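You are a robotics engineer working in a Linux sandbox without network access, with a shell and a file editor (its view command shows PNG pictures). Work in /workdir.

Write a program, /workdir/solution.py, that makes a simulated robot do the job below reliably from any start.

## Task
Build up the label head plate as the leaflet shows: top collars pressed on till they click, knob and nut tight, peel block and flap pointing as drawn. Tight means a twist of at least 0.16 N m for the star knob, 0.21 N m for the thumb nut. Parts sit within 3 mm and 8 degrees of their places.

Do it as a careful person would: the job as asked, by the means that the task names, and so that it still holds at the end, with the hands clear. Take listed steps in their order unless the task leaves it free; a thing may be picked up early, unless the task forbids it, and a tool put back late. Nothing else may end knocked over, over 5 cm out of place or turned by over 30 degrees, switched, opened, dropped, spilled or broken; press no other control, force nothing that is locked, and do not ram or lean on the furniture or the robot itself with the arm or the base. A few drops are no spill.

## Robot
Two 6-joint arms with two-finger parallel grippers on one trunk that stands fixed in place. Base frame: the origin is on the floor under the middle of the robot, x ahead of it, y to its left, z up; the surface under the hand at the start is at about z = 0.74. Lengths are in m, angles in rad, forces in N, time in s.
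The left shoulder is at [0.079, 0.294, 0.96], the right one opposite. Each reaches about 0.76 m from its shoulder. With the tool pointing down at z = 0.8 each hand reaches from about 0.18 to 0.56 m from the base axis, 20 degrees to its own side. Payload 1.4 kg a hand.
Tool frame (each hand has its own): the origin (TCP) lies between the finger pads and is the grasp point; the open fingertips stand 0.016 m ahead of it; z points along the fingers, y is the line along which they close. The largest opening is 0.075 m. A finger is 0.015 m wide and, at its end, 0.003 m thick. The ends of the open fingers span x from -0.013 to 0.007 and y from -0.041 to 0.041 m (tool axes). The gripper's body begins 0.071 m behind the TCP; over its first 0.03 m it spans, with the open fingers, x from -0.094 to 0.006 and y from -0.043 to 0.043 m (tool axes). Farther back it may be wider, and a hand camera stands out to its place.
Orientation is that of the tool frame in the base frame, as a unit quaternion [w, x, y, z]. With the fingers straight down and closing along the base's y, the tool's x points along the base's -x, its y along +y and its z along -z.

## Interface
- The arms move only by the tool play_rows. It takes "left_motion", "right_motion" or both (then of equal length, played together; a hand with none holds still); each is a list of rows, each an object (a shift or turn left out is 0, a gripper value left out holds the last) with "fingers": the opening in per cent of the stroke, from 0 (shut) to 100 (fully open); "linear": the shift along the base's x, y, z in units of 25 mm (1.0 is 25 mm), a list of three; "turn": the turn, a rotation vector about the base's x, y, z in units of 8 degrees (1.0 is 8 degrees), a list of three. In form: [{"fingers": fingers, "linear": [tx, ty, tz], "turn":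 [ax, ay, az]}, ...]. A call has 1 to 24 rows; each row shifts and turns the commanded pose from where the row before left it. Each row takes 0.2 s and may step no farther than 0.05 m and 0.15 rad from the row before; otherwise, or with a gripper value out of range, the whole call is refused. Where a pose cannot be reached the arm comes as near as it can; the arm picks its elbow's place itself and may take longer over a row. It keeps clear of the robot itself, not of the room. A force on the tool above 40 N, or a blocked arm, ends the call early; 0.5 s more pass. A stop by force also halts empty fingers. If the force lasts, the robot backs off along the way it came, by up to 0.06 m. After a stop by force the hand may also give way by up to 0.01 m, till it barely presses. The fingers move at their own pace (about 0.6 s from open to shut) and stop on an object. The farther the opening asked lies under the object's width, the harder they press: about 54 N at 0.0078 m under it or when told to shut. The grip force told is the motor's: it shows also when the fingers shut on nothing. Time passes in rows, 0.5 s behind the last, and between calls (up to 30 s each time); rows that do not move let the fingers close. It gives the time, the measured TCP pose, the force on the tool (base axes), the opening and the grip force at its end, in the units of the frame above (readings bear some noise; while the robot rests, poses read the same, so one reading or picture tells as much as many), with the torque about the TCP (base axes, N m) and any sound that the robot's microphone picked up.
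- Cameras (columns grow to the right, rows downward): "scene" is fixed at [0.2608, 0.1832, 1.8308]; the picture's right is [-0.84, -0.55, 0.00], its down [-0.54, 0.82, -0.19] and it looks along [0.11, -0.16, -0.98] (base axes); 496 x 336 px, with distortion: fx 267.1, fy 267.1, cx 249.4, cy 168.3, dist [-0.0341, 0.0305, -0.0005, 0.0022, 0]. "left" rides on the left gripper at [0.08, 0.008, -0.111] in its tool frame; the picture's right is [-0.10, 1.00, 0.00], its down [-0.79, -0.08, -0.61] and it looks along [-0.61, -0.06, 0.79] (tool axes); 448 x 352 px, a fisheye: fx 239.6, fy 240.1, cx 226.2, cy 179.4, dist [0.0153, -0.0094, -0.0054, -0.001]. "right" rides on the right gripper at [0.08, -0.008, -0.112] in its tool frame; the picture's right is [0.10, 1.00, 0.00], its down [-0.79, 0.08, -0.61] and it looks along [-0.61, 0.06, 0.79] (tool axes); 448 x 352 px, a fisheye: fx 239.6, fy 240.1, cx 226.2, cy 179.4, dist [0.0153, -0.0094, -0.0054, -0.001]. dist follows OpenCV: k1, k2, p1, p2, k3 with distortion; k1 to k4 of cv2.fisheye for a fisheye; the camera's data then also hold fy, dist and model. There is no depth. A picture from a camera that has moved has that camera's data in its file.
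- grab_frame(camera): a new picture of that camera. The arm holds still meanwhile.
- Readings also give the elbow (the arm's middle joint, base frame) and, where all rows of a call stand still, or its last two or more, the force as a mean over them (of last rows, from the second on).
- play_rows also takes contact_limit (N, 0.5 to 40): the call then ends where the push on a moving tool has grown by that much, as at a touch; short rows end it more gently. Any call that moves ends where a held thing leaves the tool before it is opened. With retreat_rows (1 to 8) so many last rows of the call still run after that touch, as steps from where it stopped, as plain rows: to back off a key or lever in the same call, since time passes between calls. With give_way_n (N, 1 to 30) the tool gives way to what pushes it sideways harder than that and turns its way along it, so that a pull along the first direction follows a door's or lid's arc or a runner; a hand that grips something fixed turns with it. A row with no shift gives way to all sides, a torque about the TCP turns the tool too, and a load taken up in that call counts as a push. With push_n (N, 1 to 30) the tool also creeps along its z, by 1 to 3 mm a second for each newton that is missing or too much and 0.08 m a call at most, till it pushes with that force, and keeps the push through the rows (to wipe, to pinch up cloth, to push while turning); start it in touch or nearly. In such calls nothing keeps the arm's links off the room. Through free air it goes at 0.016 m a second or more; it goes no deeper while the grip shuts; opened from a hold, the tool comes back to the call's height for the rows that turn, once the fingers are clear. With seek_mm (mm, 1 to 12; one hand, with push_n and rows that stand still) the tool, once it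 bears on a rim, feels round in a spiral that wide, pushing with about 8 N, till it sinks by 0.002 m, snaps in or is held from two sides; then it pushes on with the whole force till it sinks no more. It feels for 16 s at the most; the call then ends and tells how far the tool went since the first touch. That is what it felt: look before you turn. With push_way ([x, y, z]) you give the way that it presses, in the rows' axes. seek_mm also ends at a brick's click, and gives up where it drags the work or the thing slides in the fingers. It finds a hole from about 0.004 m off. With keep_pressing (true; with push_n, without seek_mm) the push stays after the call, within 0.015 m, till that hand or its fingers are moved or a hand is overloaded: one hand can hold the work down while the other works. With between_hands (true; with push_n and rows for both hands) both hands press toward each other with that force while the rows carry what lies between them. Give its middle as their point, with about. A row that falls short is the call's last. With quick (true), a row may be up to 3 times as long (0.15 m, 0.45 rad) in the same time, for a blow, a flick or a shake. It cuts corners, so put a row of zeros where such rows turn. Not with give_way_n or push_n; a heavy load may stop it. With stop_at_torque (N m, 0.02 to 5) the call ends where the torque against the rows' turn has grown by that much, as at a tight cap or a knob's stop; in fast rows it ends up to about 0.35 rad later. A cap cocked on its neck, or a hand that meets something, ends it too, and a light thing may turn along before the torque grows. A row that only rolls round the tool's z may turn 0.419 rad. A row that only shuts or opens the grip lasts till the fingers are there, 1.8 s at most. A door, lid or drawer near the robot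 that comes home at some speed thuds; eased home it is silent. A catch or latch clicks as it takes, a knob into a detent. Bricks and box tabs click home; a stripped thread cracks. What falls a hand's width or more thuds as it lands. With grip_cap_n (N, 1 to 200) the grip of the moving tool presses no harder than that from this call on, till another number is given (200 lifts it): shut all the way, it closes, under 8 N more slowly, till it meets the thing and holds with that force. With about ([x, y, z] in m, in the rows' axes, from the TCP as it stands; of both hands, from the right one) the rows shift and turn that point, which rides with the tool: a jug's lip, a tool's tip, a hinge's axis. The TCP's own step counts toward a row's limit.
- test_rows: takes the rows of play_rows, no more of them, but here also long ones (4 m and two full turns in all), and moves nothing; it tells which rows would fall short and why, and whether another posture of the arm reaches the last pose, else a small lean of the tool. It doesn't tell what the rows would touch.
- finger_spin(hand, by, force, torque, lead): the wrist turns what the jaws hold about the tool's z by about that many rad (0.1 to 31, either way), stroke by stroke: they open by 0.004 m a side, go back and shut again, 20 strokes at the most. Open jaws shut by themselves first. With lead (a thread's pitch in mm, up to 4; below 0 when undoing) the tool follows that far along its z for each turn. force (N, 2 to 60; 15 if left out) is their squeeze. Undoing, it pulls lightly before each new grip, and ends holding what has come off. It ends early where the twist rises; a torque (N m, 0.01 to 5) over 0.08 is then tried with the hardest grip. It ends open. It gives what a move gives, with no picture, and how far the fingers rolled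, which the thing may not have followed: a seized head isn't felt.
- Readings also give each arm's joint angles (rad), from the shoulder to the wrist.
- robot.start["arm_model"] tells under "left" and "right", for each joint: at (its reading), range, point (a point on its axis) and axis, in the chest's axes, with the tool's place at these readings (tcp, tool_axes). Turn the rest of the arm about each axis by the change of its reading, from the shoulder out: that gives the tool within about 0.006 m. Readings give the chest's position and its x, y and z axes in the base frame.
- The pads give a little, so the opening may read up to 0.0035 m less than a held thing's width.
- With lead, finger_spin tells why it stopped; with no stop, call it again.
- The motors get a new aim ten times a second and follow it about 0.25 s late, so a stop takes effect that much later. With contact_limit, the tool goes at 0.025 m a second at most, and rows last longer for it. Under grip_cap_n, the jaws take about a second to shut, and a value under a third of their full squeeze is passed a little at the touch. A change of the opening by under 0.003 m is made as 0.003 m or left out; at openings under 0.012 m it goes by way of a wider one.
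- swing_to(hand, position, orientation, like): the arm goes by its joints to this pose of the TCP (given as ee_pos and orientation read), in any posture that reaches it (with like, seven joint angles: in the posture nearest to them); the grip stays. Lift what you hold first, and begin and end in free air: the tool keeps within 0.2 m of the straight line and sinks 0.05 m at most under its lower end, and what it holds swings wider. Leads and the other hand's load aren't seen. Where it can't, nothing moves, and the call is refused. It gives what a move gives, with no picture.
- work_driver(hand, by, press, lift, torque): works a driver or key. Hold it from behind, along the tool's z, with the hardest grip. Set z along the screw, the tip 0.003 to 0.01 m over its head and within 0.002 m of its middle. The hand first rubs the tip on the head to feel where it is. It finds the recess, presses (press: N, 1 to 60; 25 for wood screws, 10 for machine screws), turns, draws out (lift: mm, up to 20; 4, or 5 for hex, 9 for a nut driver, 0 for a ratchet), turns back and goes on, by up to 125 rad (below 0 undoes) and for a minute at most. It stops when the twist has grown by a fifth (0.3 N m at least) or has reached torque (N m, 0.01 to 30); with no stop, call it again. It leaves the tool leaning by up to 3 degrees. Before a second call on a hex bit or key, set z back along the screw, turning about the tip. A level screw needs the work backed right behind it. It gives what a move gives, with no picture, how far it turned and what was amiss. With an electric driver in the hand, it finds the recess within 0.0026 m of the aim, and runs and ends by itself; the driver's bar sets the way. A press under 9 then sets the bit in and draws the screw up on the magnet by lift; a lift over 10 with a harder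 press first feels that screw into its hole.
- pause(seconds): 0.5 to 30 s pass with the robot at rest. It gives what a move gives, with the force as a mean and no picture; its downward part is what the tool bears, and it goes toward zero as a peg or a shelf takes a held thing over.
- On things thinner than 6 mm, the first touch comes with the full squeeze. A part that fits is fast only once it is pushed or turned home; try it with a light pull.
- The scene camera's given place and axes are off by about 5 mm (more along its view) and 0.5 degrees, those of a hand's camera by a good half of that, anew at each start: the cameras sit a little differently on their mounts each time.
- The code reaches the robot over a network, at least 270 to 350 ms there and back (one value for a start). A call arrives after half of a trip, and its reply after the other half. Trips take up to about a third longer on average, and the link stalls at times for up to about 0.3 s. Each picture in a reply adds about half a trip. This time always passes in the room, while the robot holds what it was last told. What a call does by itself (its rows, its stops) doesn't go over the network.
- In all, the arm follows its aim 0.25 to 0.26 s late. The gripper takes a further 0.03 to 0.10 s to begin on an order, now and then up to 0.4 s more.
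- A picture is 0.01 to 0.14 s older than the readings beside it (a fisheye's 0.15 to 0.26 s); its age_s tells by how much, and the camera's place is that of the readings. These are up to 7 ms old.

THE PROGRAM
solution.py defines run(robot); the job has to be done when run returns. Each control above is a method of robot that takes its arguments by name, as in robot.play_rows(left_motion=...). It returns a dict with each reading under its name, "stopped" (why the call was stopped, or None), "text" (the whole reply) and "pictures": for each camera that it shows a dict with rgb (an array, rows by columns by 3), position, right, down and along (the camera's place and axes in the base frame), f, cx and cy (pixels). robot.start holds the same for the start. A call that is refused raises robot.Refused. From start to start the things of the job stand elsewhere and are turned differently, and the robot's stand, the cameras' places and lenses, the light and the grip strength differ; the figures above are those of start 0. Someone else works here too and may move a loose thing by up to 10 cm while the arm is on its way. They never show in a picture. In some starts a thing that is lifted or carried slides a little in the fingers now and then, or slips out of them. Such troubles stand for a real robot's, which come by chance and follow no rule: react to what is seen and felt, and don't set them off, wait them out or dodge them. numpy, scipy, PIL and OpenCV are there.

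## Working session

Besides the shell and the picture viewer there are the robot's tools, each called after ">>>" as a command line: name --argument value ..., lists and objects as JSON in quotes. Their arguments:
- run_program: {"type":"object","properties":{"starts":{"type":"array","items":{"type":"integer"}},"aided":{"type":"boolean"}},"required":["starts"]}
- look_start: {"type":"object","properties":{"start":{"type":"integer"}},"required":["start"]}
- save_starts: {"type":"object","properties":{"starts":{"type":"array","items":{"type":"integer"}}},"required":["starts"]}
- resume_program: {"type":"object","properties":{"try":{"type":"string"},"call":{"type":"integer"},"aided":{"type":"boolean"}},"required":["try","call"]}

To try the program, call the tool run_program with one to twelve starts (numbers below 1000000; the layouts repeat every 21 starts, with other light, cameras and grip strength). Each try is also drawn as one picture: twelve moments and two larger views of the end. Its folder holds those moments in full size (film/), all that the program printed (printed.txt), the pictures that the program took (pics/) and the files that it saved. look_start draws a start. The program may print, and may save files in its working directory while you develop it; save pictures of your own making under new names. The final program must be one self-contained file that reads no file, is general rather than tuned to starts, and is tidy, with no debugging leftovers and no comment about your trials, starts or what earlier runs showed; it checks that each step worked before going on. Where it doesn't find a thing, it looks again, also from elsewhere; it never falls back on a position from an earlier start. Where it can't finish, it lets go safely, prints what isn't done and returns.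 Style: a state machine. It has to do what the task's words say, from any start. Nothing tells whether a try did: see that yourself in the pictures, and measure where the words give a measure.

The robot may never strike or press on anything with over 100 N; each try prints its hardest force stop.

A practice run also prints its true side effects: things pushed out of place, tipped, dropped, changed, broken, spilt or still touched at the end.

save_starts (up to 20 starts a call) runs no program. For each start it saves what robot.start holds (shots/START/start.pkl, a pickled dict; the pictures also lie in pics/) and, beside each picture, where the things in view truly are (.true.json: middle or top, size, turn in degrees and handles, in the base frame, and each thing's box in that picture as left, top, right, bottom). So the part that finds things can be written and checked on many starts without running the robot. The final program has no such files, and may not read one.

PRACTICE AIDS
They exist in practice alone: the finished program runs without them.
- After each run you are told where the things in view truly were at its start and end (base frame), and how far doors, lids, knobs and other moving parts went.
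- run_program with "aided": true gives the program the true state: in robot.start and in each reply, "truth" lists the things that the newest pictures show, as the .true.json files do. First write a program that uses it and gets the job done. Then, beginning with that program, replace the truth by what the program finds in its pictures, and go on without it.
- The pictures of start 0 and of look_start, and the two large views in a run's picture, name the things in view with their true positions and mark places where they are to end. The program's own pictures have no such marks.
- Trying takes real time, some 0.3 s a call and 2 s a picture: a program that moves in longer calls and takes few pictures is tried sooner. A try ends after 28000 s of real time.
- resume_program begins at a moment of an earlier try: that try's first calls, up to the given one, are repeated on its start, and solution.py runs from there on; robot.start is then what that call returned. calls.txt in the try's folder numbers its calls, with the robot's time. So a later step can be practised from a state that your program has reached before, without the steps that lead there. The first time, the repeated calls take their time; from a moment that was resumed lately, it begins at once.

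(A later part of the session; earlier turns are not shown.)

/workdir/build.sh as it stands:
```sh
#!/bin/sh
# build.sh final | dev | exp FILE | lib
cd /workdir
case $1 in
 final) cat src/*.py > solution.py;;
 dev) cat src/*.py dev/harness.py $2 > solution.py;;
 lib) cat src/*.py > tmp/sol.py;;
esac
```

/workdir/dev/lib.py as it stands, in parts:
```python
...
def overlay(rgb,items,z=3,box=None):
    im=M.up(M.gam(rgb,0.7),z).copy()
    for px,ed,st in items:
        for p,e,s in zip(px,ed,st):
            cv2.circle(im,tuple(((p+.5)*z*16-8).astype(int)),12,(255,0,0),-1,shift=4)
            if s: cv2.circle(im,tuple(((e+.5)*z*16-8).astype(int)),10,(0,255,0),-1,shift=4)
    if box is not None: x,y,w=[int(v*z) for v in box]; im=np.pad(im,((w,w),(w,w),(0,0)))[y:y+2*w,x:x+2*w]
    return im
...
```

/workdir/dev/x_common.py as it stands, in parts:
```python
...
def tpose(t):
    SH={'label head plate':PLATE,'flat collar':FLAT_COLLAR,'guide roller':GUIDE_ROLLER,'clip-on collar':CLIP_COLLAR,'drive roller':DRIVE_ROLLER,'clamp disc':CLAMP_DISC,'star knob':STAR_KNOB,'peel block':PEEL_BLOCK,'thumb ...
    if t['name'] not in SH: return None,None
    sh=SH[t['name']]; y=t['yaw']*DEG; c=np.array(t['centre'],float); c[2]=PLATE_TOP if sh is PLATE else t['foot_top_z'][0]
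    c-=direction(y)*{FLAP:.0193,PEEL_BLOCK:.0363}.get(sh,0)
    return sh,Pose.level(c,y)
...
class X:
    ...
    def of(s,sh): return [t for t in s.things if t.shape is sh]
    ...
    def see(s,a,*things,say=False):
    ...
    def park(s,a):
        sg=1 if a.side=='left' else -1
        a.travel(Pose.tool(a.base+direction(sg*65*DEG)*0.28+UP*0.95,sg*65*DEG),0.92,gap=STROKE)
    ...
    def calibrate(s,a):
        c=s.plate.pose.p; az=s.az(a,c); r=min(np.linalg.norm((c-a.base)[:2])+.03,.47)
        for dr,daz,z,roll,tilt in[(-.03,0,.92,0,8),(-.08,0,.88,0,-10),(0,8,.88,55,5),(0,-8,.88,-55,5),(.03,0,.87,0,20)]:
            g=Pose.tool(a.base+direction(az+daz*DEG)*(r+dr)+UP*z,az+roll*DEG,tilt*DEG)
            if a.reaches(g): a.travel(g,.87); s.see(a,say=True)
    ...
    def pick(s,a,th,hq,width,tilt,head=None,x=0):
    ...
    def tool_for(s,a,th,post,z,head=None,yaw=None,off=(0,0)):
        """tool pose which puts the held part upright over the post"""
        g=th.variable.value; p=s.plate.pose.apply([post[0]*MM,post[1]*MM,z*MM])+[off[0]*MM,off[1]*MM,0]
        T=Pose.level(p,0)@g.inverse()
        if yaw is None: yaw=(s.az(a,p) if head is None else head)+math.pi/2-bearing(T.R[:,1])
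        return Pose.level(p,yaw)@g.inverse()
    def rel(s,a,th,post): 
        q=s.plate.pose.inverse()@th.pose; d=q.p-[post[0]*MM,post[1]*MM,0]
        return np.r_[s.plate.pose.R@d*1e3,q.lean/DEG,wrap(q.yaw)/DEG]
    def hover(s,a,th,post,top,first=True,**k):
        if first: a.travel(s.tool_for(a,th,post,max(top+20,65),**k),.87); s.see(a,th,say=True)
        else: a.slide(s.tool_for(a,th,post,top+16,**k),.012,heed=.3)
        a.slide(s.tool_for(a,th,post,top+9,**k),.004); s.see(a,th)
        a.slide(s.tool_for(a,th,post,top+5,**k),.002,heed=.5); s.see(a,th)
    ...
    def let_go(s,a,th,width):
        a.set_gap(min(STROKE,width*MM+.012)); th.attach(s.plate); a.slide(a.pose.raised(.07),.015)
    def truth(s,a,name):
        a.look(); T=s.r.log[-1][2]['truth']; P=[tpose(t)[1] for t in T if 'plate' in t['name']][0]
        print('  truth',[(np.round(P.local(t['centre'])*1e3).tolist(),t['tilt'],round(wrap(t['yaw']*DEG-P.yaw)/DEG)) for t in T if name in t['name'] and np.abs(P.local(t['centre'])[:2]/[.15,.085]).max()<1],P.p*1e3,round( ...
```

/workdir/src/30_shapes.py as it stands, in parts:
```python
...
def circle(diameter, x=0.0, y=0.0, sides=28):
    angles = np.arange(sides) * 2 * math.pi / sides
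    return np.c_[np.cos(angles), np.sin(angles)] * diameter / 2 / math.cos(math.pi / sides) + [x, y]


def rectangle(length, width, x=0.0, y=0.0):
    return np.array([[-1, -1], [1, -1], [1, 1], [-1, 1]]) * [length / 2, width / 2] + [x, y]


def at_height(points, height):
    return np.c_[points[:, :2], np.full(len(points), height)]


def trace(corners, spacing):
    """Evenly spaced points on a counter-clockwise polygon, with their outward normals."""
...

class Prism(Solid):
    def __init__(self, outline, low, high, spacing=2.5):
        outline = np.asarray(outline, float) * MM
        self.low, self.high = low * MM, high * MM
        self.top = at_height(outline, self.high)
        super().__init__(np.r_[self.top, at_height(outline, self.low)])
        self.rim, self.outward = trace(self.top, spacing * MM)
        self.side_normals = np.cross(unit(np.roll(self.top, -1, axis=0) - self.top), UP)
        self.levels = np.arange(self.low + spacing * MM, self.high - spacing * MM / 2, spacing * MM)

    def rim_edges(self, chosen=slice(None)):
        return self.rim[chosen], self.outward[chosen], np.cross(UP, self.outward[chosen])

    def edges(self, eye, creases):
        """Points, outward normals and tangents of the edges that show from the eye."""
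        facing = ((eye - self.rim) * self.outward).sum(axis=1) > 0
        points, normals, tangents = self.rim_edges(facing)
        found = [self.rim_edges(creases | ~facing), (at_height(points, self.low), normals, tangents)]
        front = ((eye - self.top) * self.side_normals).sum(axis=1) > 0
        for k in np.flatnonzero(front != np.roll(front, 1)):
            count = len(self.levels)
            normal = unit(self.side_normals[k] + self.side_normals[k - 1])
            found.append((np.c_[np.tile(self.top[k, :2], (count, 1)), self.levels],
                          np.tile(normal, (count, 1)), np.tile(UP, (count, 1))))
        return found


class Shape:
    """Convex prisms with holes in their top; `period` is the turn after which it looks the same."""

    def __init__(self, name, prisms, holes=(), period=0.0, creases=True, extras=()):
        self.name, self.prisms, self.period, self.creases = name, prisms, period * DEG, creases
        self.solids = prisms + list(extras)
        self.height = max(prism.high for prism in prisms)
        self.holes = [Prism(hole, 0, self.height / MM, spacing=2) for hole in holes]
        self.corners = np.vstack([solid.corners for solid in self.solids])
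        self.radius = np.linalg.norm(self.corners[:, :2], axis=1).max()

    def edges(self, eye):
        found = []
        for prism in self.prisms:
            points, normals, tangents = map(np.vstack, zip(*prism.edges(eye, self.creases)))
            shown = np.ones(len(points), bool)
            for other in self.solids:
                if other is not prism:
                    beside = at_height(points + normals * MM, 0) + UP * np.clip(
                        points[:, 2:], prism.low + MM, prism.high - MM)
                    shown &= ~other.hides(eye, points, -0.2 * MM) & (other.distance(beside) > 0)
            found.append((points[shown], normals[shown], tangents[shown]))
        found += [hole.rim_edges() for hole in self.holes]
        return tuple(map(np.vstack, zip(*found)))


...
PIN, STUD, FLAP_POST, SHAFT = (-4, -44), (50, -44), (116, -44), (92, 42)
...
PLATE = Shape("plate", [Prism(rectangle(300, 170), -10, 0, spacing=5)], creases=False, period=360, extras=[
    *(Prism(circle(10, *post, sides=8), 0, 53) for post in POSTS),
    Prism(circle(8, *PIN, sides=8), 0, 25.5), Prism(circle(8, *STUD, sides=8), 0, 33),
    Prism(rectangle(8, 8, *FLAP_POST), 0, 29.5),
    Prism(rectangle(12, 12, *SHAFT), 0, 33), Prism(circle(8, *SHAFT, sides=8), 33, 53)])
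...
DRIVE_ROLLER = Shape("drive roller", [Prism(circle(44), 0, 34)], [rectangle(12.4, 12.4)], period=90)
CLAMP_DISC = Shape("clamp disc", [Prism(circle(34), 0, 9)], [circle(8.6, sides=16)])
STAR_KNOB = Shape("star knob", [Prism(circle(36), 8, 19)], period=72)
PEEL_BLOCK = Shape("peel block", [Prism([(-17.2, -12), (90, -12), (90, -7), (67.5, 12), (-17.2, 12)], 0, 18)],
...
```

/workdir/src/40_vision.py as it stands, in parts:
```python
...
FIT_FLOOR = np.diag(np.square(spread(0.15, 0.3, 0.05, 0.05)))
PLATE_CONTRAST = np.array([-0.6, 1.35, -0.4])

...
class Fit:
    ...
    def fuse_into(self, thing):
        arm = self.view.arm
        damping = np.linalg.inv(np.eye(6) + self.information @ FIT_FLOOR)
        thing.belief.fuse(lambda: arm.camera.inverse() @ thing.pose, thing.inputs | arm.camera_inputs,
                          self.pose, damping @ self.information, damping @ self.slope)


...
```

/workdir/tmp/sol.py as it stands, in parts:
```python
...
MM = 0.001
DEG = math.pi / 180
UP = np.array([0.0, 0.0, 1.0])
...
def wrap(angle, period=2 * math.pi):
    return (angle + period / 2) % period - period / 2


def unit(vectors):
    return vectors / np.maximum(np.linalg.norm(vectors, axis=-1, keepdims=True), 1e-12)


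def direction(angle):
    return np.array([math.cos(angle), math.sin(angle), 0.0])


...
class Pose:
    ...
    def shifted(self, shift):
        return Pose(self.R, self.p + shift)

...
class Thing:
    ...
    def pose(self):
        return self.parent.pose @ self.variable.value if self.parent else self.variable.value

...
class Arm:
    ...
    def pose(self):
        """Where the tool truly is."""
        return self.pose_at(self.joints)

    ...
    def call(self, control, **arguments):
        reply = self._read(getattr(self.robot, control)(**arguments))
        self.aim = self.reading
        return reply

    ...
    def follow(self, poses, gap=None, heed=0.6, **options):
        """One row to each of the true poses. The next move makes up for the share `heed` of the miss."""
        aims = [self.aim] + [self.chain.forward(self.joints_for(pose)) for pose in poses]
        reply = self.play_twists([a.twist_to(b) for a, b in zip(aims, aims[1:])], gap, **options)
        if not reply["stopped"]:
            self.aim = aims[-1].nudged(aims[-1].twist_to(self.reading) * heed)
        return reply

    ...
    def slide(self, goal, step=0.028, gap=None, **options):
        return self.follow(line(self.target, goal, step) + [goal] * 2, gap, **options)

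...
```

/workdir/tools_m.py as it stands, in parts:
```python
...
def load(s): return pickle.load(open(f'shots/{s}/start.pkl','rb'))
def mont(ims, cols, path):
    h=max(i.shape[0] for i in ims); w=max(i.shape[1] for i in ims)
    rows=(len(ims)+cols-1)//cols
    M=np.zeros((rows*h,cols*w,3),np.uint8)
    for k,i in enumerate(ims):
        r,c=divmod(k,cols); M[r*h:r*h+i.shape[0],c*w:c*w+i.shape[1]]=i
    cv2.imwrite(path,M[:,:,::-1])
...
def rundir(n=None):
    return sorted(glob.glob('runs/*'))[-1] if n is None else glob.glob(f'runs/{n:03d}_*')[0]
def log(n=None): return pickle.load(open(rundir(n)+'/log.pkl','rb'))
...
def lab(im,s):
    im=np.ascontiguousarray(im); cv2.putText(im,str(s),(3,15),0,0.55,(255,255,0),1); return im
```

View /workdir/tmp/a.png

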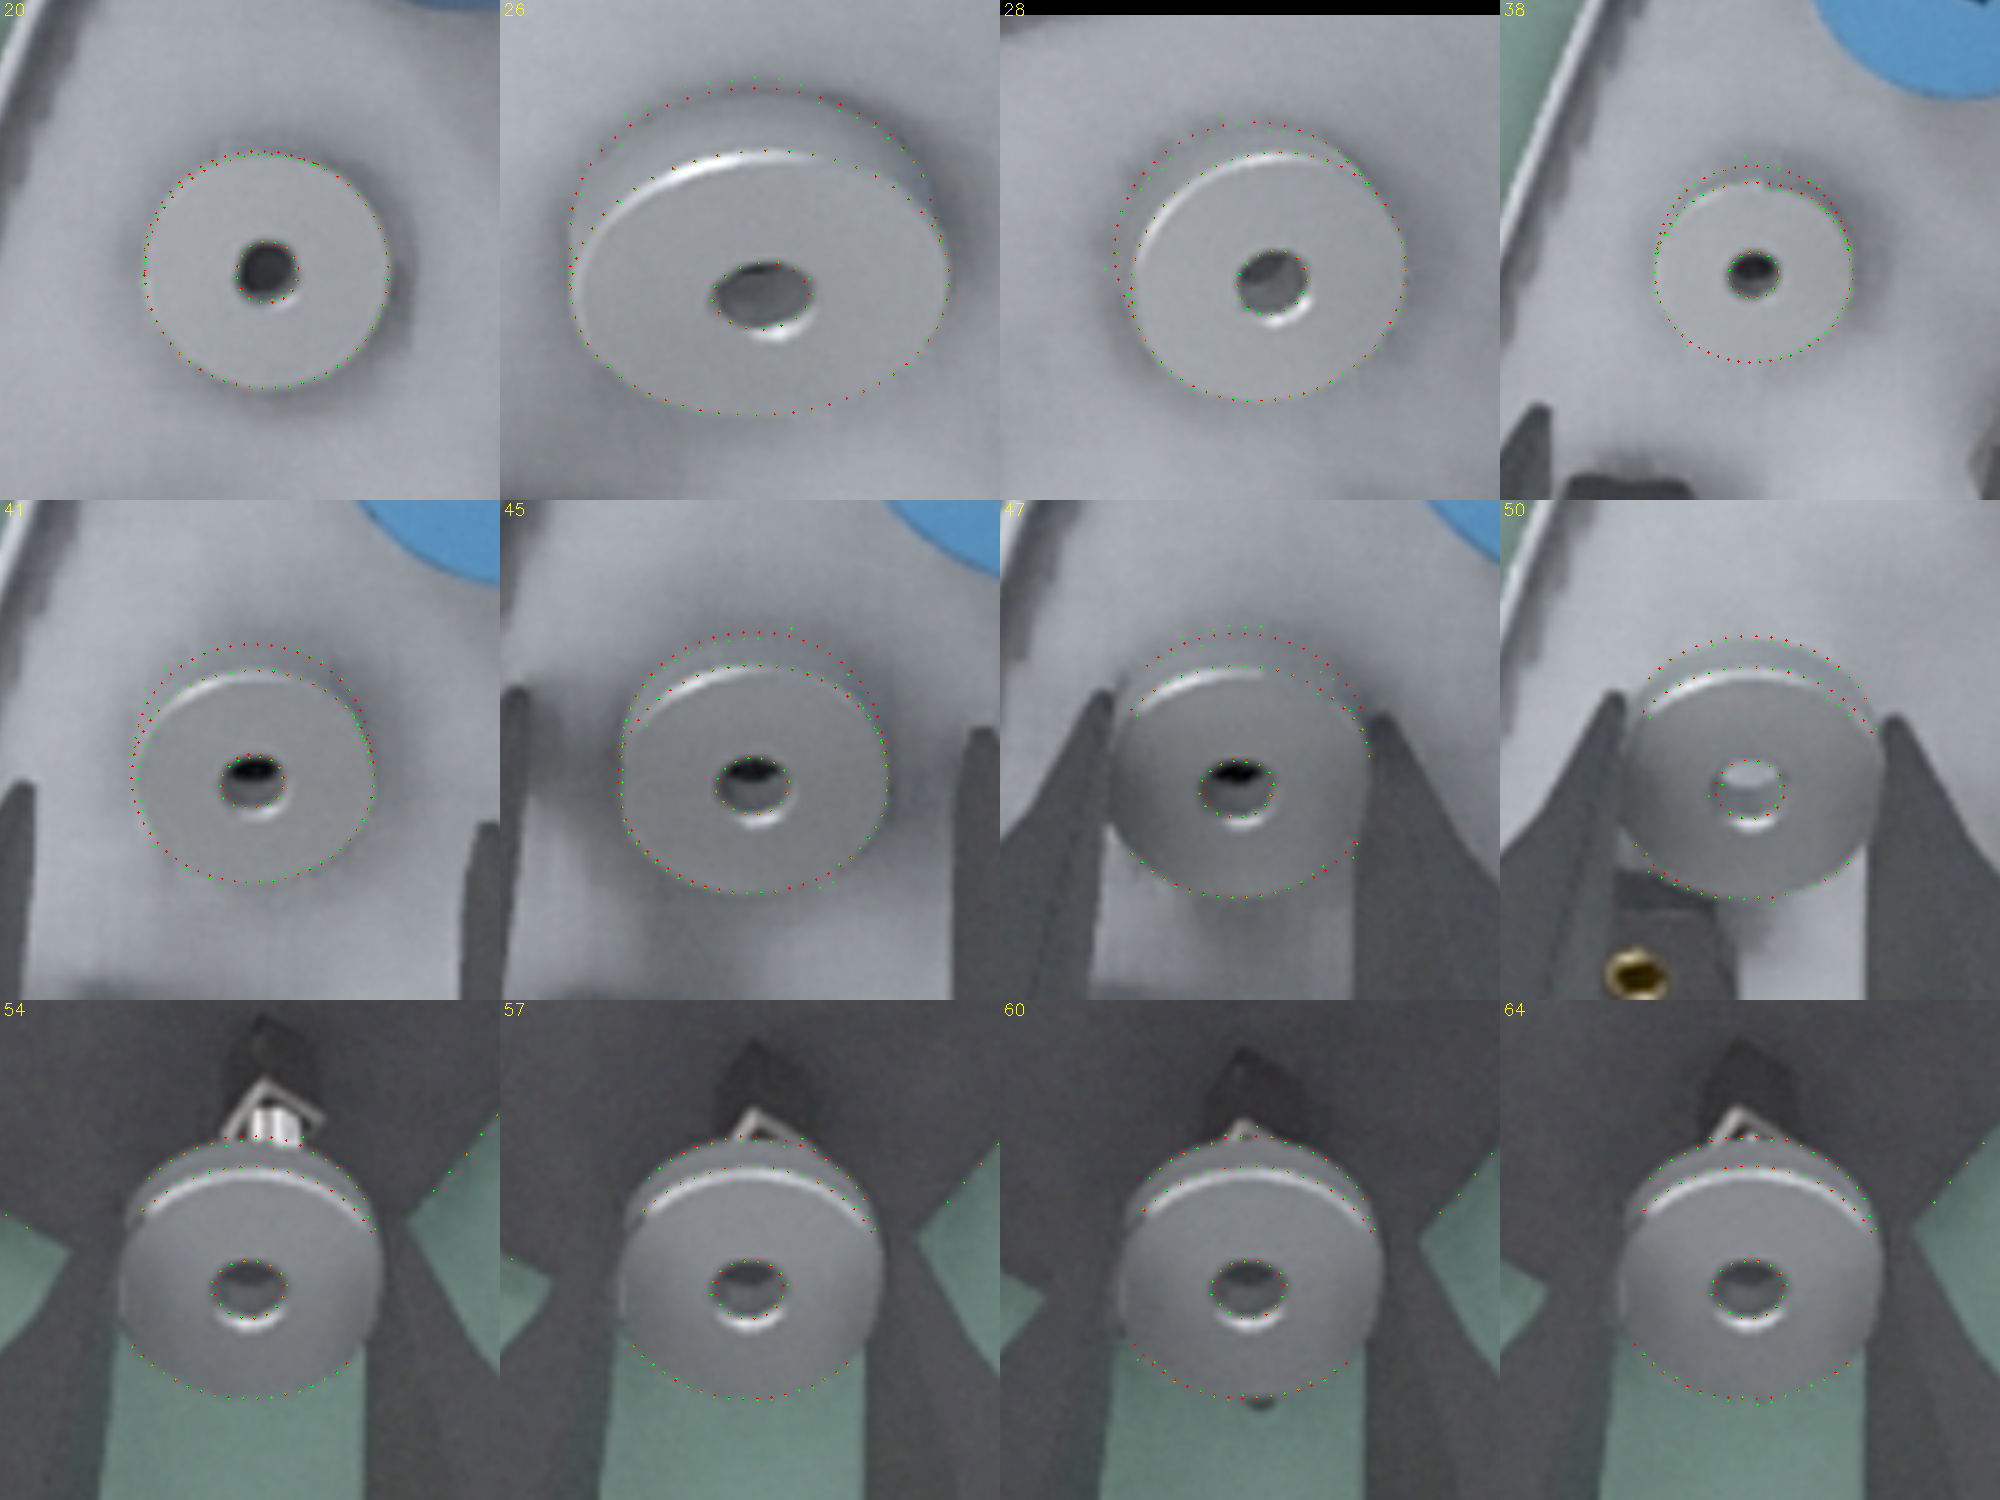

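```bash
cd /workdir; python3 - <<'EOF'
import re
s=open('src/30_shapes.py').read()
a=s.index('class Prism'); b=s.index('class Shape')
s=s[:a]+'''class Prism(Solid):
    def __init__(self, outline, low, high, bevel=0.0, spacing=2.5):
        outline = np.asarray(outline, float) * MM
        self.low, self.high, self.bevel = low * MM, high * MM, bevel * MM
        self.top = at_height(outline, self.high)
        super().__init__(np.r_[self.top, at_height(outline, self.low)])
        self.rim, self.outward = trace(self.top, spacing * MM)
        self.side_normals = np.cross(unit(np.roll(self.top, -1, axis=0) - self.top), UP)
        self.levels = np.arange(self.low + spacing * MM, self.high - spacing * MM / 2, spacing * MM)

    def edges(self, eye, creases):
        """Points, outward normals and tangents of the edges that show from the eye."""
        sight = eye - self.rim
        frontal = (sight * self.outward).sum(axis=1, keepdims=True)
        upper = self.rim - self.bevel * np.where(frontal + sight[:, 2:] < 0, self.outward, UP)
        lower = at_height(self.rim, self.low) - self.bevel * np.where(frontal > sight[:, 2:], self.outward, -UP)
        facing = frontal[:, 0] > 0
        found = [(ring[chosen], self.outward[chosen], np.cross(UP, self.outward[chosen]))
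                 for ring, chosen in ((upper, creases | ~facing), (lower, facing))]
        front = ((eye - self.top) * self.side_normals).sum(axis=1) > 0
        for k in np.flatnonzero(front != np.roll(front, 1)):
            count = len(self.levels)
            normal = unit(self.side_normals[k] + self.side_normals[k - 1])
            found.append((np.c_[np.tile(self.top[k, :2], (count, 1)), self.levels],
                          np.tile(normal, (count, 1)), np.tile(UP, (count, 1))))
        return found


'''+s[b:]
s=s.replace('''        self.holes = [Prism(hole, 0, self.height / MM, spacing=2) for hole in holes]
''','''        self.holes = [trace(at_height(hole * MM, self.height - prisms[-1].bevel), 2 * MM) for hole in holes]
''').replace('''        found += [hole.rim_edges() for hole in self.holes]
''','''        found += [(points, normals, np.cross(UP, normals)) for points, normals in self.holes]
''')
s=s.replace('''def rectangle(''','''def star(radius, swell, lobes, sides=40):
    angles = np.arange(sides) * 2 * math.pi / sides
    return np.c_[np.cos(angles), np.sin(angles)] * (radius + swell * np.cos(lobes * angles))[:, None]


def rectangle(''',1)
s=s.replace('[Prism(circle(34), 0, 9)]','[Prism(circle(34), 0, 9, bevel=1)]')
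s=s.replace('Shape("star knob", [Prism(circle(36), 8, 19)], period=72)','Shape("star knob", [Prism(circle(14), 0, 5), Prism(star(17, 2, 5), 5, 19)], [circle(12, sides=16)],\n                  period=72)')
open('src/30_shapes.py','w').write(s)
s=open('src/40_vision.py').read()
s=s.replace('''        damping = np.linalg.inv(np.eye(6) + self.information @ FIT_FLOOR)
''','''        depth = np.r_[self.pose.p, np.zeros(3)] * (0.0 if self.shape is PLATE else SIZE_DOUBT)
        damping = np.linalg.inv(np.eye(6) + self.information @ (FIT_FLOOR + np.outer(depth, depth)))
''').replace('PLATE_CONTRAST = ','SIZE_DOUBT = 0.015\nPLATE_CONTRAST = ',1)
open('src/40_vision.py','w').write(s)
EOF
cat >> dev/x_common.py <<'EOF'
    def tru(s,th):
        T=[x[2]['truth'] for x in s.r.log if x[0]=='grab_frame'][-1]
        c=[(tpose(t)[1],t) for t in T if tpose(t)[0] is th.shape]
        if not c: return None
        p,t=min(c,key=lambda x:np.linalg.norm(x[0].p-th.pose.p)); p=p.shifted([0,0,t['centre'][2]-th.shape.height/2-p.p[2]])
        return np.r_[(th.pose.p-p.p)*1e3,th.pose.lean/DEG,t['tilt'],wrap(th.pose.yaw-p.yaw,th.shape.period or 1e-9)/DEG]
    def insert(s,a,th,post,top,seat,rad=1.2,spin=0,depth=8,tries=4,**k):
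        s.hover(a,th,post,top,**k)
        for n in range(tries):
            if n: s.hover(a,th,post,top,first=False,**k)
            print(' hover',s.rel(a,th,post),'est-true',s.tru(th))
            zs=np.arange(3,-depth,-.6); ph=np.random.rand()*7; P=[]
            for i,z in enumerate(zs):
                f=min(1,(len(zs)-1-i)/2); kk=dict(k)
                if spin: kk['yaw']=k['yaw']+f*spin*DEG*math.sin(i*2*math.pi/7.3)
                P.append(s.tool_for(a,th,post,top+z,**kk).shifted(direction(ph+i*2*math.pi/5)*rad*MM*f))
            rep=a.follow(P+[P[-1]]*2,heed=0); e=s.rel(a,th,post); s.see(a,th)
            print(' wobbled',e,s.rel(a,th,post),'est-true',s.tru(th),a.force,rep['stopped'])
            if e[2]<top-3.5: break
        else: return False
        if seat is not None:
            rep=a.slide(s.tool_for(a,th,post,seat-3,**k),.004,heed=0); e=s.rel(a,th,post); s.see(a,th)
            print(' seated',e,s.rel(a,th,post),'est-true',s.tru(th),a.force,rep['stopped'])
        return True
EOF
cat > dev/e_x.py <<'EOF'
def main(r):
    s=X(r); L,R=s.arms['left'],s.arms['right']; a=R
    s.park(L); s.calibrate(R)
    def yawnear(th,post,period):
        T=s.tool_for(a,th,post,60); y=(T@th.variable.value).yaw
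        return y+wrap(s.plate.pose.yaw-y,period*DEG)
    th=s.of(DRIVE_ROLLER)[0]; s.pick(a,th,22,44,0); print('est-true',s.tru(th))
    k=dict(yaw=yawnear(th,SHAFT,90))
    s.insert(a,th,SHAFT,53,None,**k); s.insert(a,th,SHAFT,33,0,spin=3,**k); s.let_go(a,th,44); s.truth(a,'drive')
    th=s.of(CLAMP_DISC)[0]; s.pick(a,th,7,34,0); print('est-true',s.tru(th))
    s.insert(a,th,SHAFT,53,34); s.let_go(a,th,34); s.truth(a,'disc')
    th=s.of(STAR_KNOB)[0]; s.pick(a,th,13,38,0); print('est-true',s.tru(th))
    s.insert(a,th,SHAFT,53,None,tries=1)
    rep=a.call('finger_spin',hand='right',by=12,lead=1.25,torque=.2); print(rep['text']); s.truth(a,'knob')
    rep=a.call('finger_spin',hand='right',by=31,lead=1.25,torque=.2); print(rep['text']); s.truth(a,'knob')
EOF
cat dev/x_common.py dev/e_x.py > tmp/e.py; ./build.sh dev tmp/e.py
```

```text
(no output)
```

>>> run_program --starts '[12]' --aided true

```text
start 12: the program ran to its end; ended at 331 s after 121 calls; force stops 0; side effects: none; picture: runs/018_start12/film.png
truly, at the start (base frame, m): label head plate middle [0.363, -0.194, 0.774], turned -10.0 degrees; flat collar middle [0.375, 0.114, 0.75], turned -71.0 degrees; guide roller middle [0.439, 0.136, 0.757], turned -71.0 degrees; flat collar middle [0.396, 0.051, 0.75], turned -71.0 degrees; guide roller middle [0.461, 0.074, 0.757], turned -71.0 degrees; flat collar middle [0.418, -0.011, 0.75], turned -71.0 degrees; guide roller middle [0.482, 0.011, 0.757], turned -71.0 degrees; drive roller middle [0.279, -0.466, 0.761], turned -60.0 degrees; clamp disc middle [0.312, -0.523, 0.748], turned -60.0 degrees; peel block middle [0.355, -0.463, 0.753], turned -60.0 degrees; wipe-down flap middle [0.408, -0.422, 0.757], turned -60.0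 degrees; clip-on collar middle [0.503, 0.158, 0.753], turned 19.0 degrees; clip-on collar middle [0.525, 0.096, 0.753], turned 19.0 degrees; clip-on collar middle [0.547, 0.034, 0.753], turned 19.0 degrees; star knob middle [0.343, -0.577, 0.753], turned 30.0 degrees; thumb nut middle [0.459, -0.514, 0.752], turned 30.0 degrees
truly, at the end (base frame, m): label head plate middle [0.363, -0.194, 0.774], turned -10.0 degrees; flat collar middle [0.375, 0.114, 0.75], turned -71.0 degrees; guide roller middle [0.439, 0.136, 0.757], turned -71.0 degrees; flat collar middle [0.396, 0.051, 0.75], turned -71.0 degrees; guide roller middle [0.461, 0.074, 0.757], turned -71.0 degrees; flat collar middle [0.418, -0.011, 0.75], turned -71.0 degrees; guide roller middle [0.482, 0.011, 0.757], turned -71.0 degrees; drive roller middle [0.461, -0.169, 0.772], turned -11.0 degrees; clamp disc middle [0.461, -0.169, 0.793], turned 1.0 degrees; peel block middle [0.356, -0.461, 0.753], turned -60.0 degrees; wipe-down flap middle [0.409, -0.421, 0.757], turned -60.0 degrees; clip-on collar middle [0.503, 0.158, 0.753], turned 19.0 degrees; clip-on collar middle [0.525, 0.096, 0.753], turned 19.0 degrees; clip-on collar middle [0.547, 0.034, 0.753], turned 19.0 degrees; star knob middle [0.461, -0.169, 0.815], turned -10.0 degrees; thumb nut middle [0.46, -0.513, 0.752], turned 30.0 degrees
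2.0, 42.0, 38.0], 0, 11)] [ 363. -194.  755.] -10
   see plate n0 q0.00! star  n104 q0.78
   see plate n0 q0.00! star  n104 q0.78
at grasp [ 0.03  0.53 -0.8   0.09  0.12  0.23] [ 0.03  0.53 -0.8   0.09  0.12  0.23]
gap 34.4
in hand [-1.43  0.27  8.61] [ 0.    0.01 -1.  ]
   see plate n0 q0.00! star  n81 q0.68
   see plate n0 q0.00! star  n82 q0.61
in hand [-1.66  0.09  9.4 ] [ 0.  0. -1.]
est-true [ 0.72 -2.3  -0.39  0.5   1.    0.26]
   see plate n79 q1.00 star  n81 q0.63
 hover [ -0.52   0.02  57.25   0.58 102.82] est-true [ 2.22  1.34 -2.62  0.41  1.    0.63]
 wobbled [  0.71   0.49  50.6    0.32 102.94] [  0.01   0.3   50.69   0.46 102.83] est-true [ 1.74  1.61 -3.18  0.27  1.    0.64] [2.56 0.71 2.85] None
t: 260.3
left_ee_pos: [0.1791, 0.5537, 0.9495]
left_orientation: [-0.001, -0.537, 0.844, 0.002]
left_ft_force: [0.4, -0.4, 0.6]
left_mean force: [-0.12, 0.23, -0.01]
left_moment: [-0.01, 0.01, -0.02]
left_finger_gap: 0.0752
left_grasp_force: 0.1
left_joint angles: [-1.129, 0.204, 0.0, 1.719, 1.216, 1.576, 0.003]
left_elbow: [0.091, 0.3671, 1.218]
right_ee_pos: [0.4612, -0.1728, 0.8007]
right_orientation: [-0.001, 0.793, 0.609, -0.019]
right_ft_force: [0.3, 0.7, -0.3]
right_mean force: [1.66, 0.84, 0.06]
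right_moment: [0.01, 0.0, 0.02]
right_finger_gap: 0.0752
right_grasp_force: 0.1
right_joint angles: [0.22, 0.684, 0.0, 1.634, 0.859, 1.585, 2.054]
right_elbow: [0.2421, -0.259, 1.1651]
chest position: [-0.0, 0.0, 0.9601]
chest axes: [[1.0, 0.0, 0.0], [0.0, 1.0, 0.0], [0.0, 0.0, 1.0]]
fingers rolled: 1.798
strokes: 5
  truth [([92.0, 42.0, 60.0], 0, 0)] [ 363. -194.  755.] -10
t: 329.6
left_ee_pos: [0.1791, 0.5537, 0.9494]
left_orientation: [-0.001, -0.537, 0.844, 0.002]
left_ft_force: [0.0, 0.2, 0.6]
left_mean force: [-0.17, 0.05, 0.04]
left_moment: [-0.01, -0.02, -0.01]
left_finger_gap: 0.0752
left_grasp_force: 0.0
left_joint angles: [-1.129, 0.204, 0.0, 1.719, 1.216, 1.576, 0.003]
left_elbow: [0.092, 0.3671, 1.2181]
right_ee_pos: [0.4612, -0.1727, 0.7827]
right_orientation: [-0.004, 0.727, 0.686, -0.019]
right_ft_force: [2.1, -0.4, -1.0]
right_mean force: [2.06, 0.11, -0.17]
right_moment: [-0.01, 0.0, 0.03]
right_finger_gap: 0.0752
right_grasp_force: 0.1
right_joint angles: [0.211, 0.747, 0.0, 1.604, 0.827, 1.583, 1.84]
right_elbow: [0.2551, -0.258, 1.1539]
chest position: [-0.0, 0.0, 0.9601]
chest axes: [[1.0, 0.0, 0.0], [0.0, 1.0, 0.0], [0.0, 0.0, 1.0]]
fingers rolled: 0.052
strokes: 3
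  truth [([92.0, 42.0, 60.0], 0, 0)] [ 363. -194.  755.] -10
```

```bash
cd /workdir; grep -v -e '^left_' -e '^right_' -e '^chest' runs/018_start12/printed.txt; tail -12 runs/018_start12/calls.txt | cut -c1-200; python3 - <<'EOF'
import tools_m as M
L=M.log(18)
for n,k,r in L:
    if n=='finger_spin': print({x:r[x] for x in r if not x.startswith(('left','right','chest','text'))})
EOF
```

```text
   see plate n132 q1.00
   see plate n125 q1.00
   see plate n117 q1.00
   see plate n109 q1.00
   see plate n105 q0.98
   see plate n65 q1.00 drive n130 q0.94
   see plate n51 q0.98 drive n128 q0.91
at grasp [-1.01  0.21  0.68 -0.03  0.19  0.01] [ 0.67 -0.6   1.61 -0.21  0.01  0.01]
gap 42.8
in hand [-2.11  0.48  8.2 ] [ 0.01  0.   -1.  ]
   see plate n27 q0.96 drive n100 q0.80
   see plate n58 q1.00 drive n99 q0.85
in hand [-1.97  0.14  8.32] [-0.01  0.01 -1.  ]
est-true [ 1.76  0.12 -0.27  1.21  0.    0.01]
   see plate n76 q1.00 drive n100 q0.79
 hover [-0.77 -0.73 57.8   0.35 -0.19] est-true [ 0.95  0.83 -0.42  0.25  1.   -0.22]
 wobbled [-0.9  -0.04 44.03  0.2   0.19] [-1.16  0.1  43.71  0.17  0.03] est-true [ 0.56  0.62 -0.52  0.06  1.   -0.02] [-4.31 -1.51 -0.41] None
   see plate n73 q1.00 drive n100 q0.84
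 hover [-1.1   0.2  38.09  0.34  0.08] est-true [ 0.63  0.71 -1.15  0.22  1.    0.03]
 wobbled [ 0.63  0.45 22.64  0.35  0.06] [ 0.75  0.43 22.14  0.45  0.01] est-true [ 0.5   1.   -1.1   0.36  2.   -0.02] [ 4.73  1.24 -0.38] None
 seated [ 1.6   0.36  5.42  0.45 -0.06] [ 0.99  0.5   5.47  0.5  -0.09] est-true [ 0.75  1.11 -0.78  0.39  2.   -0.1 ] [-0.36 -0.04  3.08] None
  truth [([92.0, 42.0, 17.0], 0, 0)] [ 363. -194.  755.] -10
   see plate n21 q1.00 clamp n102 q0.73
   see plate n0 q0.00! clamp n102 q0.71
at grasp [-1.41  1.16 -0.61 -0.2  -0.09  0.01] [-1.6   1.06 -0.62 -0.05 -0.03  0.01]
gap 32.0
in hand [1.14 1.21 9.69] [ 0.   -0.01 -1.  ]
   see plate n0 q0.00! clamp n78 q0.77
   see plate n0 q0.00! clamp n78 q0.81
in hand [ 1.75 -0.04  8.94] [ 0.01 -0.   -1.  ]
est-true [ 0.95  0.01  1.72  0.5   1.   -0.  ]
   see plate n79 q1.00 clamp n78 q0.95
 hover [-0.28 -0.24 57.42  0.51  8.57] est-true [-0.56  1.34  0.5   0.32  1.    0.  ]
 wobbled [-0.17 -0.44 46.46  0.51  8.46] [-0.54 -0.27 46.61  0.69  8.42] est-true [-0.83  0.27  0.69  0.5   1.   -0.  ] [-1.77 -0.55  0.59] None
 seated [ 0.47 -0.02 35.16  0.7   8.47] [-0.27  0.08 35.68  0.75  8.42] est-true [-0.56  0.59  0.75  0.56  1.   -0.  ] [4.11 1.42 2.87] None
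  truth [([92.0, 42.0, 38.0], 0, 11)] [ 363. -194.  755.] -10
   see plate n0 q0.00! star  n104 q0.78
   see plate n0 q0.00! star  n104 q0.78
at grasp [ 0.03  0.53 -0.8   0.09  0.12  0.23] [ 0.03  0.53 -0.8   0.09  0.12  0.23]
gap 34.4
in hand [-1.43  0.27  8.61] [ 0.    0.01 -1.  ]
   see plate n0 q0.00! star  n81 q0.68
   see plate n0 q0.00! star  n82 q0.61
in hand [-1.66  0.09  9.4 ] [ 0.  0. -1.]
est-true [ 0.72 -2.3  -0.39  0.5   1.    0.26]
   see plate n79 q1.00 star  n81 q0.63
 hover [ -0.52   0.02  57.25   0.58 102.82] est-true [ 2.22  1.34 -2.62  0.41  1.    0.63]
 wobbled [  0.71   0.49  50.6    0.32 102.94] [  0.01   0.3   50.69   0.46 102.83] est-true [ 1.74  1.61 -3.18  0.27  1.    0.64] [2.56 0.71 2.85] None
t: 260.3
fingers rolled: 1.798
strokes: 5
  truth [([92.0, 42.0, 60.0], 0, 0)] [ 363. -194.  755.] -10
t: 329.6
fingers rolled: 0.052
strokes: 3
  truth [([92.0, 42.0, 60.0], 0, 0)] [ 363. -194.  755.] -10
110 181.2 s play_rows
111 181.6 s grab_frame
112 182.1 s grab_frame
113 187.5 s play_rows
114 188.0 s grab_frame
115 188.5 s grab_frame
116 260.3 s finger_spin
117 260.7 s grab_frame
118 261.2 s grab_frame
119 329.6 s finger_spin
120 330.1 s grab_frame
121 330.6 s grab_frame
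{'stopped': None, 't': 260.3, 'fingers rolled': 1.798, 'strokes': 5, 'truth': [{'name': 'label head plate', 'centre': [0.363, -0.194, 0.774], 'size': [0.3, 0.17, 0.068], 'yaw': -10.0, 'tilt': 0, 'foot_top_z': [0.74, 0.808]}, {'name': 'flat collar', 'centre': [0.375, 0.114, 0.75], 'size': [0.036, 0.036, 0.012], 'yaw': -71.0, 'tilt': 0, 'foot_top_z': [0.744, 0.756]}, {'name': 'guide roller', 'centre': [0.439, 0.136, 0.757], 'size': [0.023, 0.023, 0.026], 'yaw': -71.0, 'tilt': 0, 'foot_top_z': [0.744, 0.77]}, {'name': 'flat collar', 'centre': [0.396, 0.051, 0.75], 'size': [0.036, 0.036, 0.012], 'yaw': -71.0, 'tilt': 0, 'foot_top_z': [0.744, 0.756]}, {'name': 'guide roller', 'centre': [0.461, 0.074, 0.757], 'size': [0.023, 0.023, 0.026], 'yaw': -71.0, 'tilt': 0, 'foot_top_z': [0.744, 0.77]}, {'name': 'flat collar', 'centre': [0.418, -0.011, 0.75], 'size': [0.036, 0.036, 0.012], 'yaw': -71.0, 'tilt': 0, 'foot_top_z': [0.744, 0.756]}, {'name': 'guide roller', 'centre': [0.482, 0.011, 0.757], 'size': [0.023, 0.023, 0.026], 'yaw': -71.0, 'tilt': 0, 'foot_top_z': [0.744, 0.77]}, {'name': 'drive roller', 'centre': [0.461, -0.169, 0.772], 'size': [0.044, 0.044, 0.034], 'yaw': -10.0, 'tilt': 0, 'foot_top_z': [0.755, 0.789]}, {'name': 'clamp disc', 'centre': [0.461, -0.169, 0.793], 'size': [0.034, 0.034, 0.009], 'yaw': 1.0, 'tilt': 0, 'foot_top_z': [0.789, 0.798]}, {'name': 'peel block', 'centre': [0.356, -0.461, 0.753], 'size': [0.107, 0.024, 0.018], 'yaw': -60.0, 'tilt': 0, 'foot_top_z': [0.744, 0.762]}, {'name': 'wipe-down flap', 'centre': [0.409, -0.421, 0.757], 'size': [0.061, 0.022, 0.026], 'yaw': -60.0, 'tilt': 0, 'foot_top_z': [0.744, 0.77]}, {'name': 'clip-on collar', 'centre': [0.503, 0.158, 0.753], 'size': [0.036, 0.036, 0.019], 'yaw': 19.0, 'tilt': 0, 'foot_top_z': [0.744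, 0.763]}, {'name': 'clip-on collar', 'centre': [0.525, 0.096, 0.753], 'size': [0.036, 0.036, 0.019], 'yaw': 19.0, 'tilt': 0, 'foot_top_z': [0.744, 0.763]}, {'name': 'clip-on collar', 'centre': [0.547, 0.034, 0.753], 'size': [0.036, 0.036, 0.019], 'yaw': 19.0, 'tilt': 0, 'foot_top_z': [0.744, 0.763]}, {'name': 'star knob', 'centre': [0.461, -0.169, 0.815], 'size': [0.037, 0.035, 0.019], 'yaw': -10.0, 'tilt': 0, 'foot_top_z': [0.806, 0.825]}, {'name': 'thumb nut', 'centre': [0.46, -0.513, 0.752], 'size': [0.028, 0.028, 0.016], 'yaw': 30.0, 'tilt': 0, 'foot_top_z': [0.744, 0.76]}], 'pictures': {}}
{'stopped': None, 't': 329.6, 'fingers rolled': 0.052, 'strokes': 3, 'truth': [{'name': 'label head plate', 'centre': [0.363, -0.194, 0.774], 'size': [0.3, 0.17, 0.068], 'yaw': -10.0, 'tilt': 0, 'foot_top_z': [0.74, 0.808]}, {'name': 'flat collar', 'centre': [0.375, 0.114, 0.75], 'size': [0.036, 0.036, 0.012], 'yaw': -71.0, 'tilt': 0, 'foot_top_z': [0.744, 0.756]}, {'name': 'guide roller', 'centre': [0.439, 0.136, 0.757], 'size': [0.023, 0.023, 0.026], 'yaw': -71.0, 'tilt': 0, 'foot_top_z': [0.744, 0.77]}, {'name': 'flat collar', 'centre': [0.396, 0.051, 0.75], 'size': [0.036, 0.036, 0.012], 'yaw': -71.0, 'tilt': 0, 'foot_top_z': [0.744, 0.756]}, {'name': 'guide roller', 'centre': [0.461, 0.074, 0.757], 'size': [0.023, 0.023, 0.026], 'yaw': -71.0, 'tilt': 0, 'foot_top_z': [0.744, 0.77]}, {'name': 'flat collar', 'centre': [0.418, -0.011, 0.75], 'size': [0.036, 0.036, 0.012], 'yaw': -71.0, 'tilt': 0, 'foot_top_z': [0.744, 0.756]}, {'name': 'guide roller', 'centre': [0.482, 0.011, 0.757], 'size': [0.023, 0.023, 0.026], 'yaw': -71.0, 'tilt': 0, 'foot_top_z': [0.744, 0.77]}, {'name': 'drive roller', 'centre': [0.461, -0.169, 0.772], 'size': [0.044, 0.044, 0.034], 'yaw': -11.0, 'tilt':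 0, 'foot_top_z': [0.755, 0.789]}, {'name': 'clamp disc', 'centre': [0.461, -0.169, 0.793], 'size': [0.034, 0.034, 0.009], 'yaw': 1.0, 'tilt': 0, 'foot_top_z': [0.789, 0.798]}, {'name': 'peel block', 'centre': [0.356, -0.461, 0.753], 'size': [0.107, 0.024, 0.018], 'yaw': -60.0, 'tilt': 0, 'foot_top_z': [0.744, 0.762]}, {'name': 'wipe-down flap', 'centre': [0.409, -0.421, 0.757], 'size': [0.061, 0.022, 0.026], 'yaw': -60.0, 'tilt': 0, 'foot_top_z': [0.744, 0.77]}, {'name': 'clip-on collar', 'centre': [0.503, 0.158, 0.753], 'size': [0.036, 0.036, 0.019], 'yaw': 19.0, 'tilt': 0, 'foot_top_z': [0.744, 0.763]}, {'name': 'clip-on collar', 'centre': [0.525, 0.096, 0.753], 'size': [0.036, 0.036, 0.019], 'yaw': 19.0, 'tilt': 0, 'foot_top_z': [0.744, 0.763]}, {'name': 'clip-on collar', 'centre': [0.547, 0.034, 0.753], 'size': [0.036, 0.036, 0.019], 'yaw': 19.0, 'tilt': 0, 'foot_top_z': [0.744, 0.763]}, {'name': 'star knob', 'centre': [0.461, -0.169, 0.815], 'size': [0.037, 0.035, 0.019], 'yaw': -10.0, 'tilt': 0, 'foot_top_z': [0.806, 0.825]}, {'name': 'thumb nut', 'centre': [0.46, -0.513, 0.752], 'size': [0.028, 0.028, 0.016], 'yaw': 30.0, 'tilt': 0, 'foot_top_z': [0.744, 0.76]}], 'pictures': {}}
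```

View /workdir/runs/018_start12/film.png

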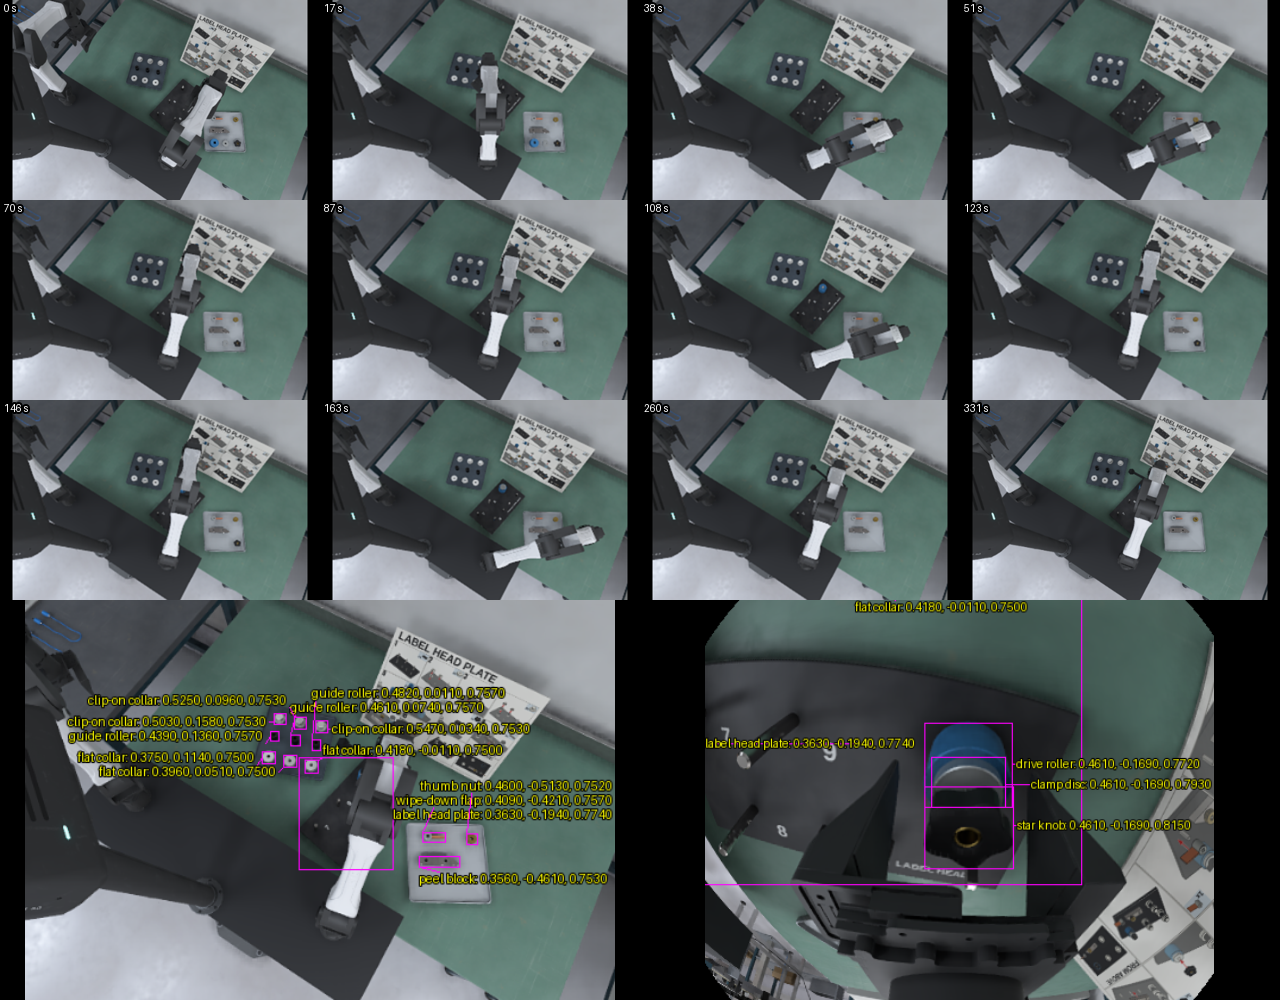

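```bash
cd /workdir; cat > dev/ov.py <<'EOF'
# usage: python3 dev/ov.py RUN NAME [n] [first] [half] [zoom]
import sys
exec(open('dev/lib.py').read())
n=int(sys.argv[1]); name=sys.argv[2]; N=int(sys.argv[3]) if len(sys.argv)>3 else 8; first=int(sys.argv[4]) if len(sys.argv)>4 else 0
half=int(sys.argv[5]) if len(sys.argv)>5 else 50; z=int(sys.argv[6]) if len(sys.argv)>6 else 4
L=M.log(n); F=pickle.load(open(M.rundir(n)+'/fits.pkl','rb')); ims=[]
for g in [f for f in F if name in f[1]][first:first+N]:
    i=g[0]; it=[(f[2],f[3],f[4]) for f in F if f[0]==i]; c=g[2].mean(0)
    ims.append(M.lab(overlay(list(L[i][2]['pictures'].values())[0]['rgb'],it,z,(c[0],c[1],half)),'%d q%.2f'%(i,g[5])))
M.mont(ims,4,'tmp/a.png')
EOF
python3 dev/ov.py 18 star 8; python3 - <<'EOF'
import tools_m as M
L=M.log(18)
for i,(n,k,r) in enumerate(L):
    if i>104 and n!='grab_frame': print(i,n,r['right_ee_pos'],r['right_joint angles'],r['right_finger_gap'],r['right_moment'])
EOF
```

```text
107 play_rows [0.4575, -0.1687, 0.841] [0.325, 0.869, 0.0, 1.141, 1.155, 1.588, 0.016] 0.0344 [0.02, 0.07, 0.02]
110 play_rows [0.4574, -0.1693, 0.8354] [0.323, 0.885, 0.0, 1.138, 1.154, 1.588, 0.014] 0.0344 [-0.01, 0.01, 0.01]
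113 play_rows [0.4583, -0.1685, 0.8287] [0.325, 0.901, 0.0, 1.136, 1.143, 1.588, 0.014] 0.0344 [0.05, 0.01, -0.01]
116 finger_spin [0.4612, -0.1728, 0.8007] [0.22, 0.684, 0.0, 1.634, 0.859, 1.585, 2.054] 0.0752 [0.01, 0.0, 0.02]
119 finger_spin [0.4612, -0.1727, 0.7827] [0.211, 0.747, 0.0, 1.604, 0.827, 1.583, 1.84] 0.0752 [-0.01, 0.0, 0.03]
```

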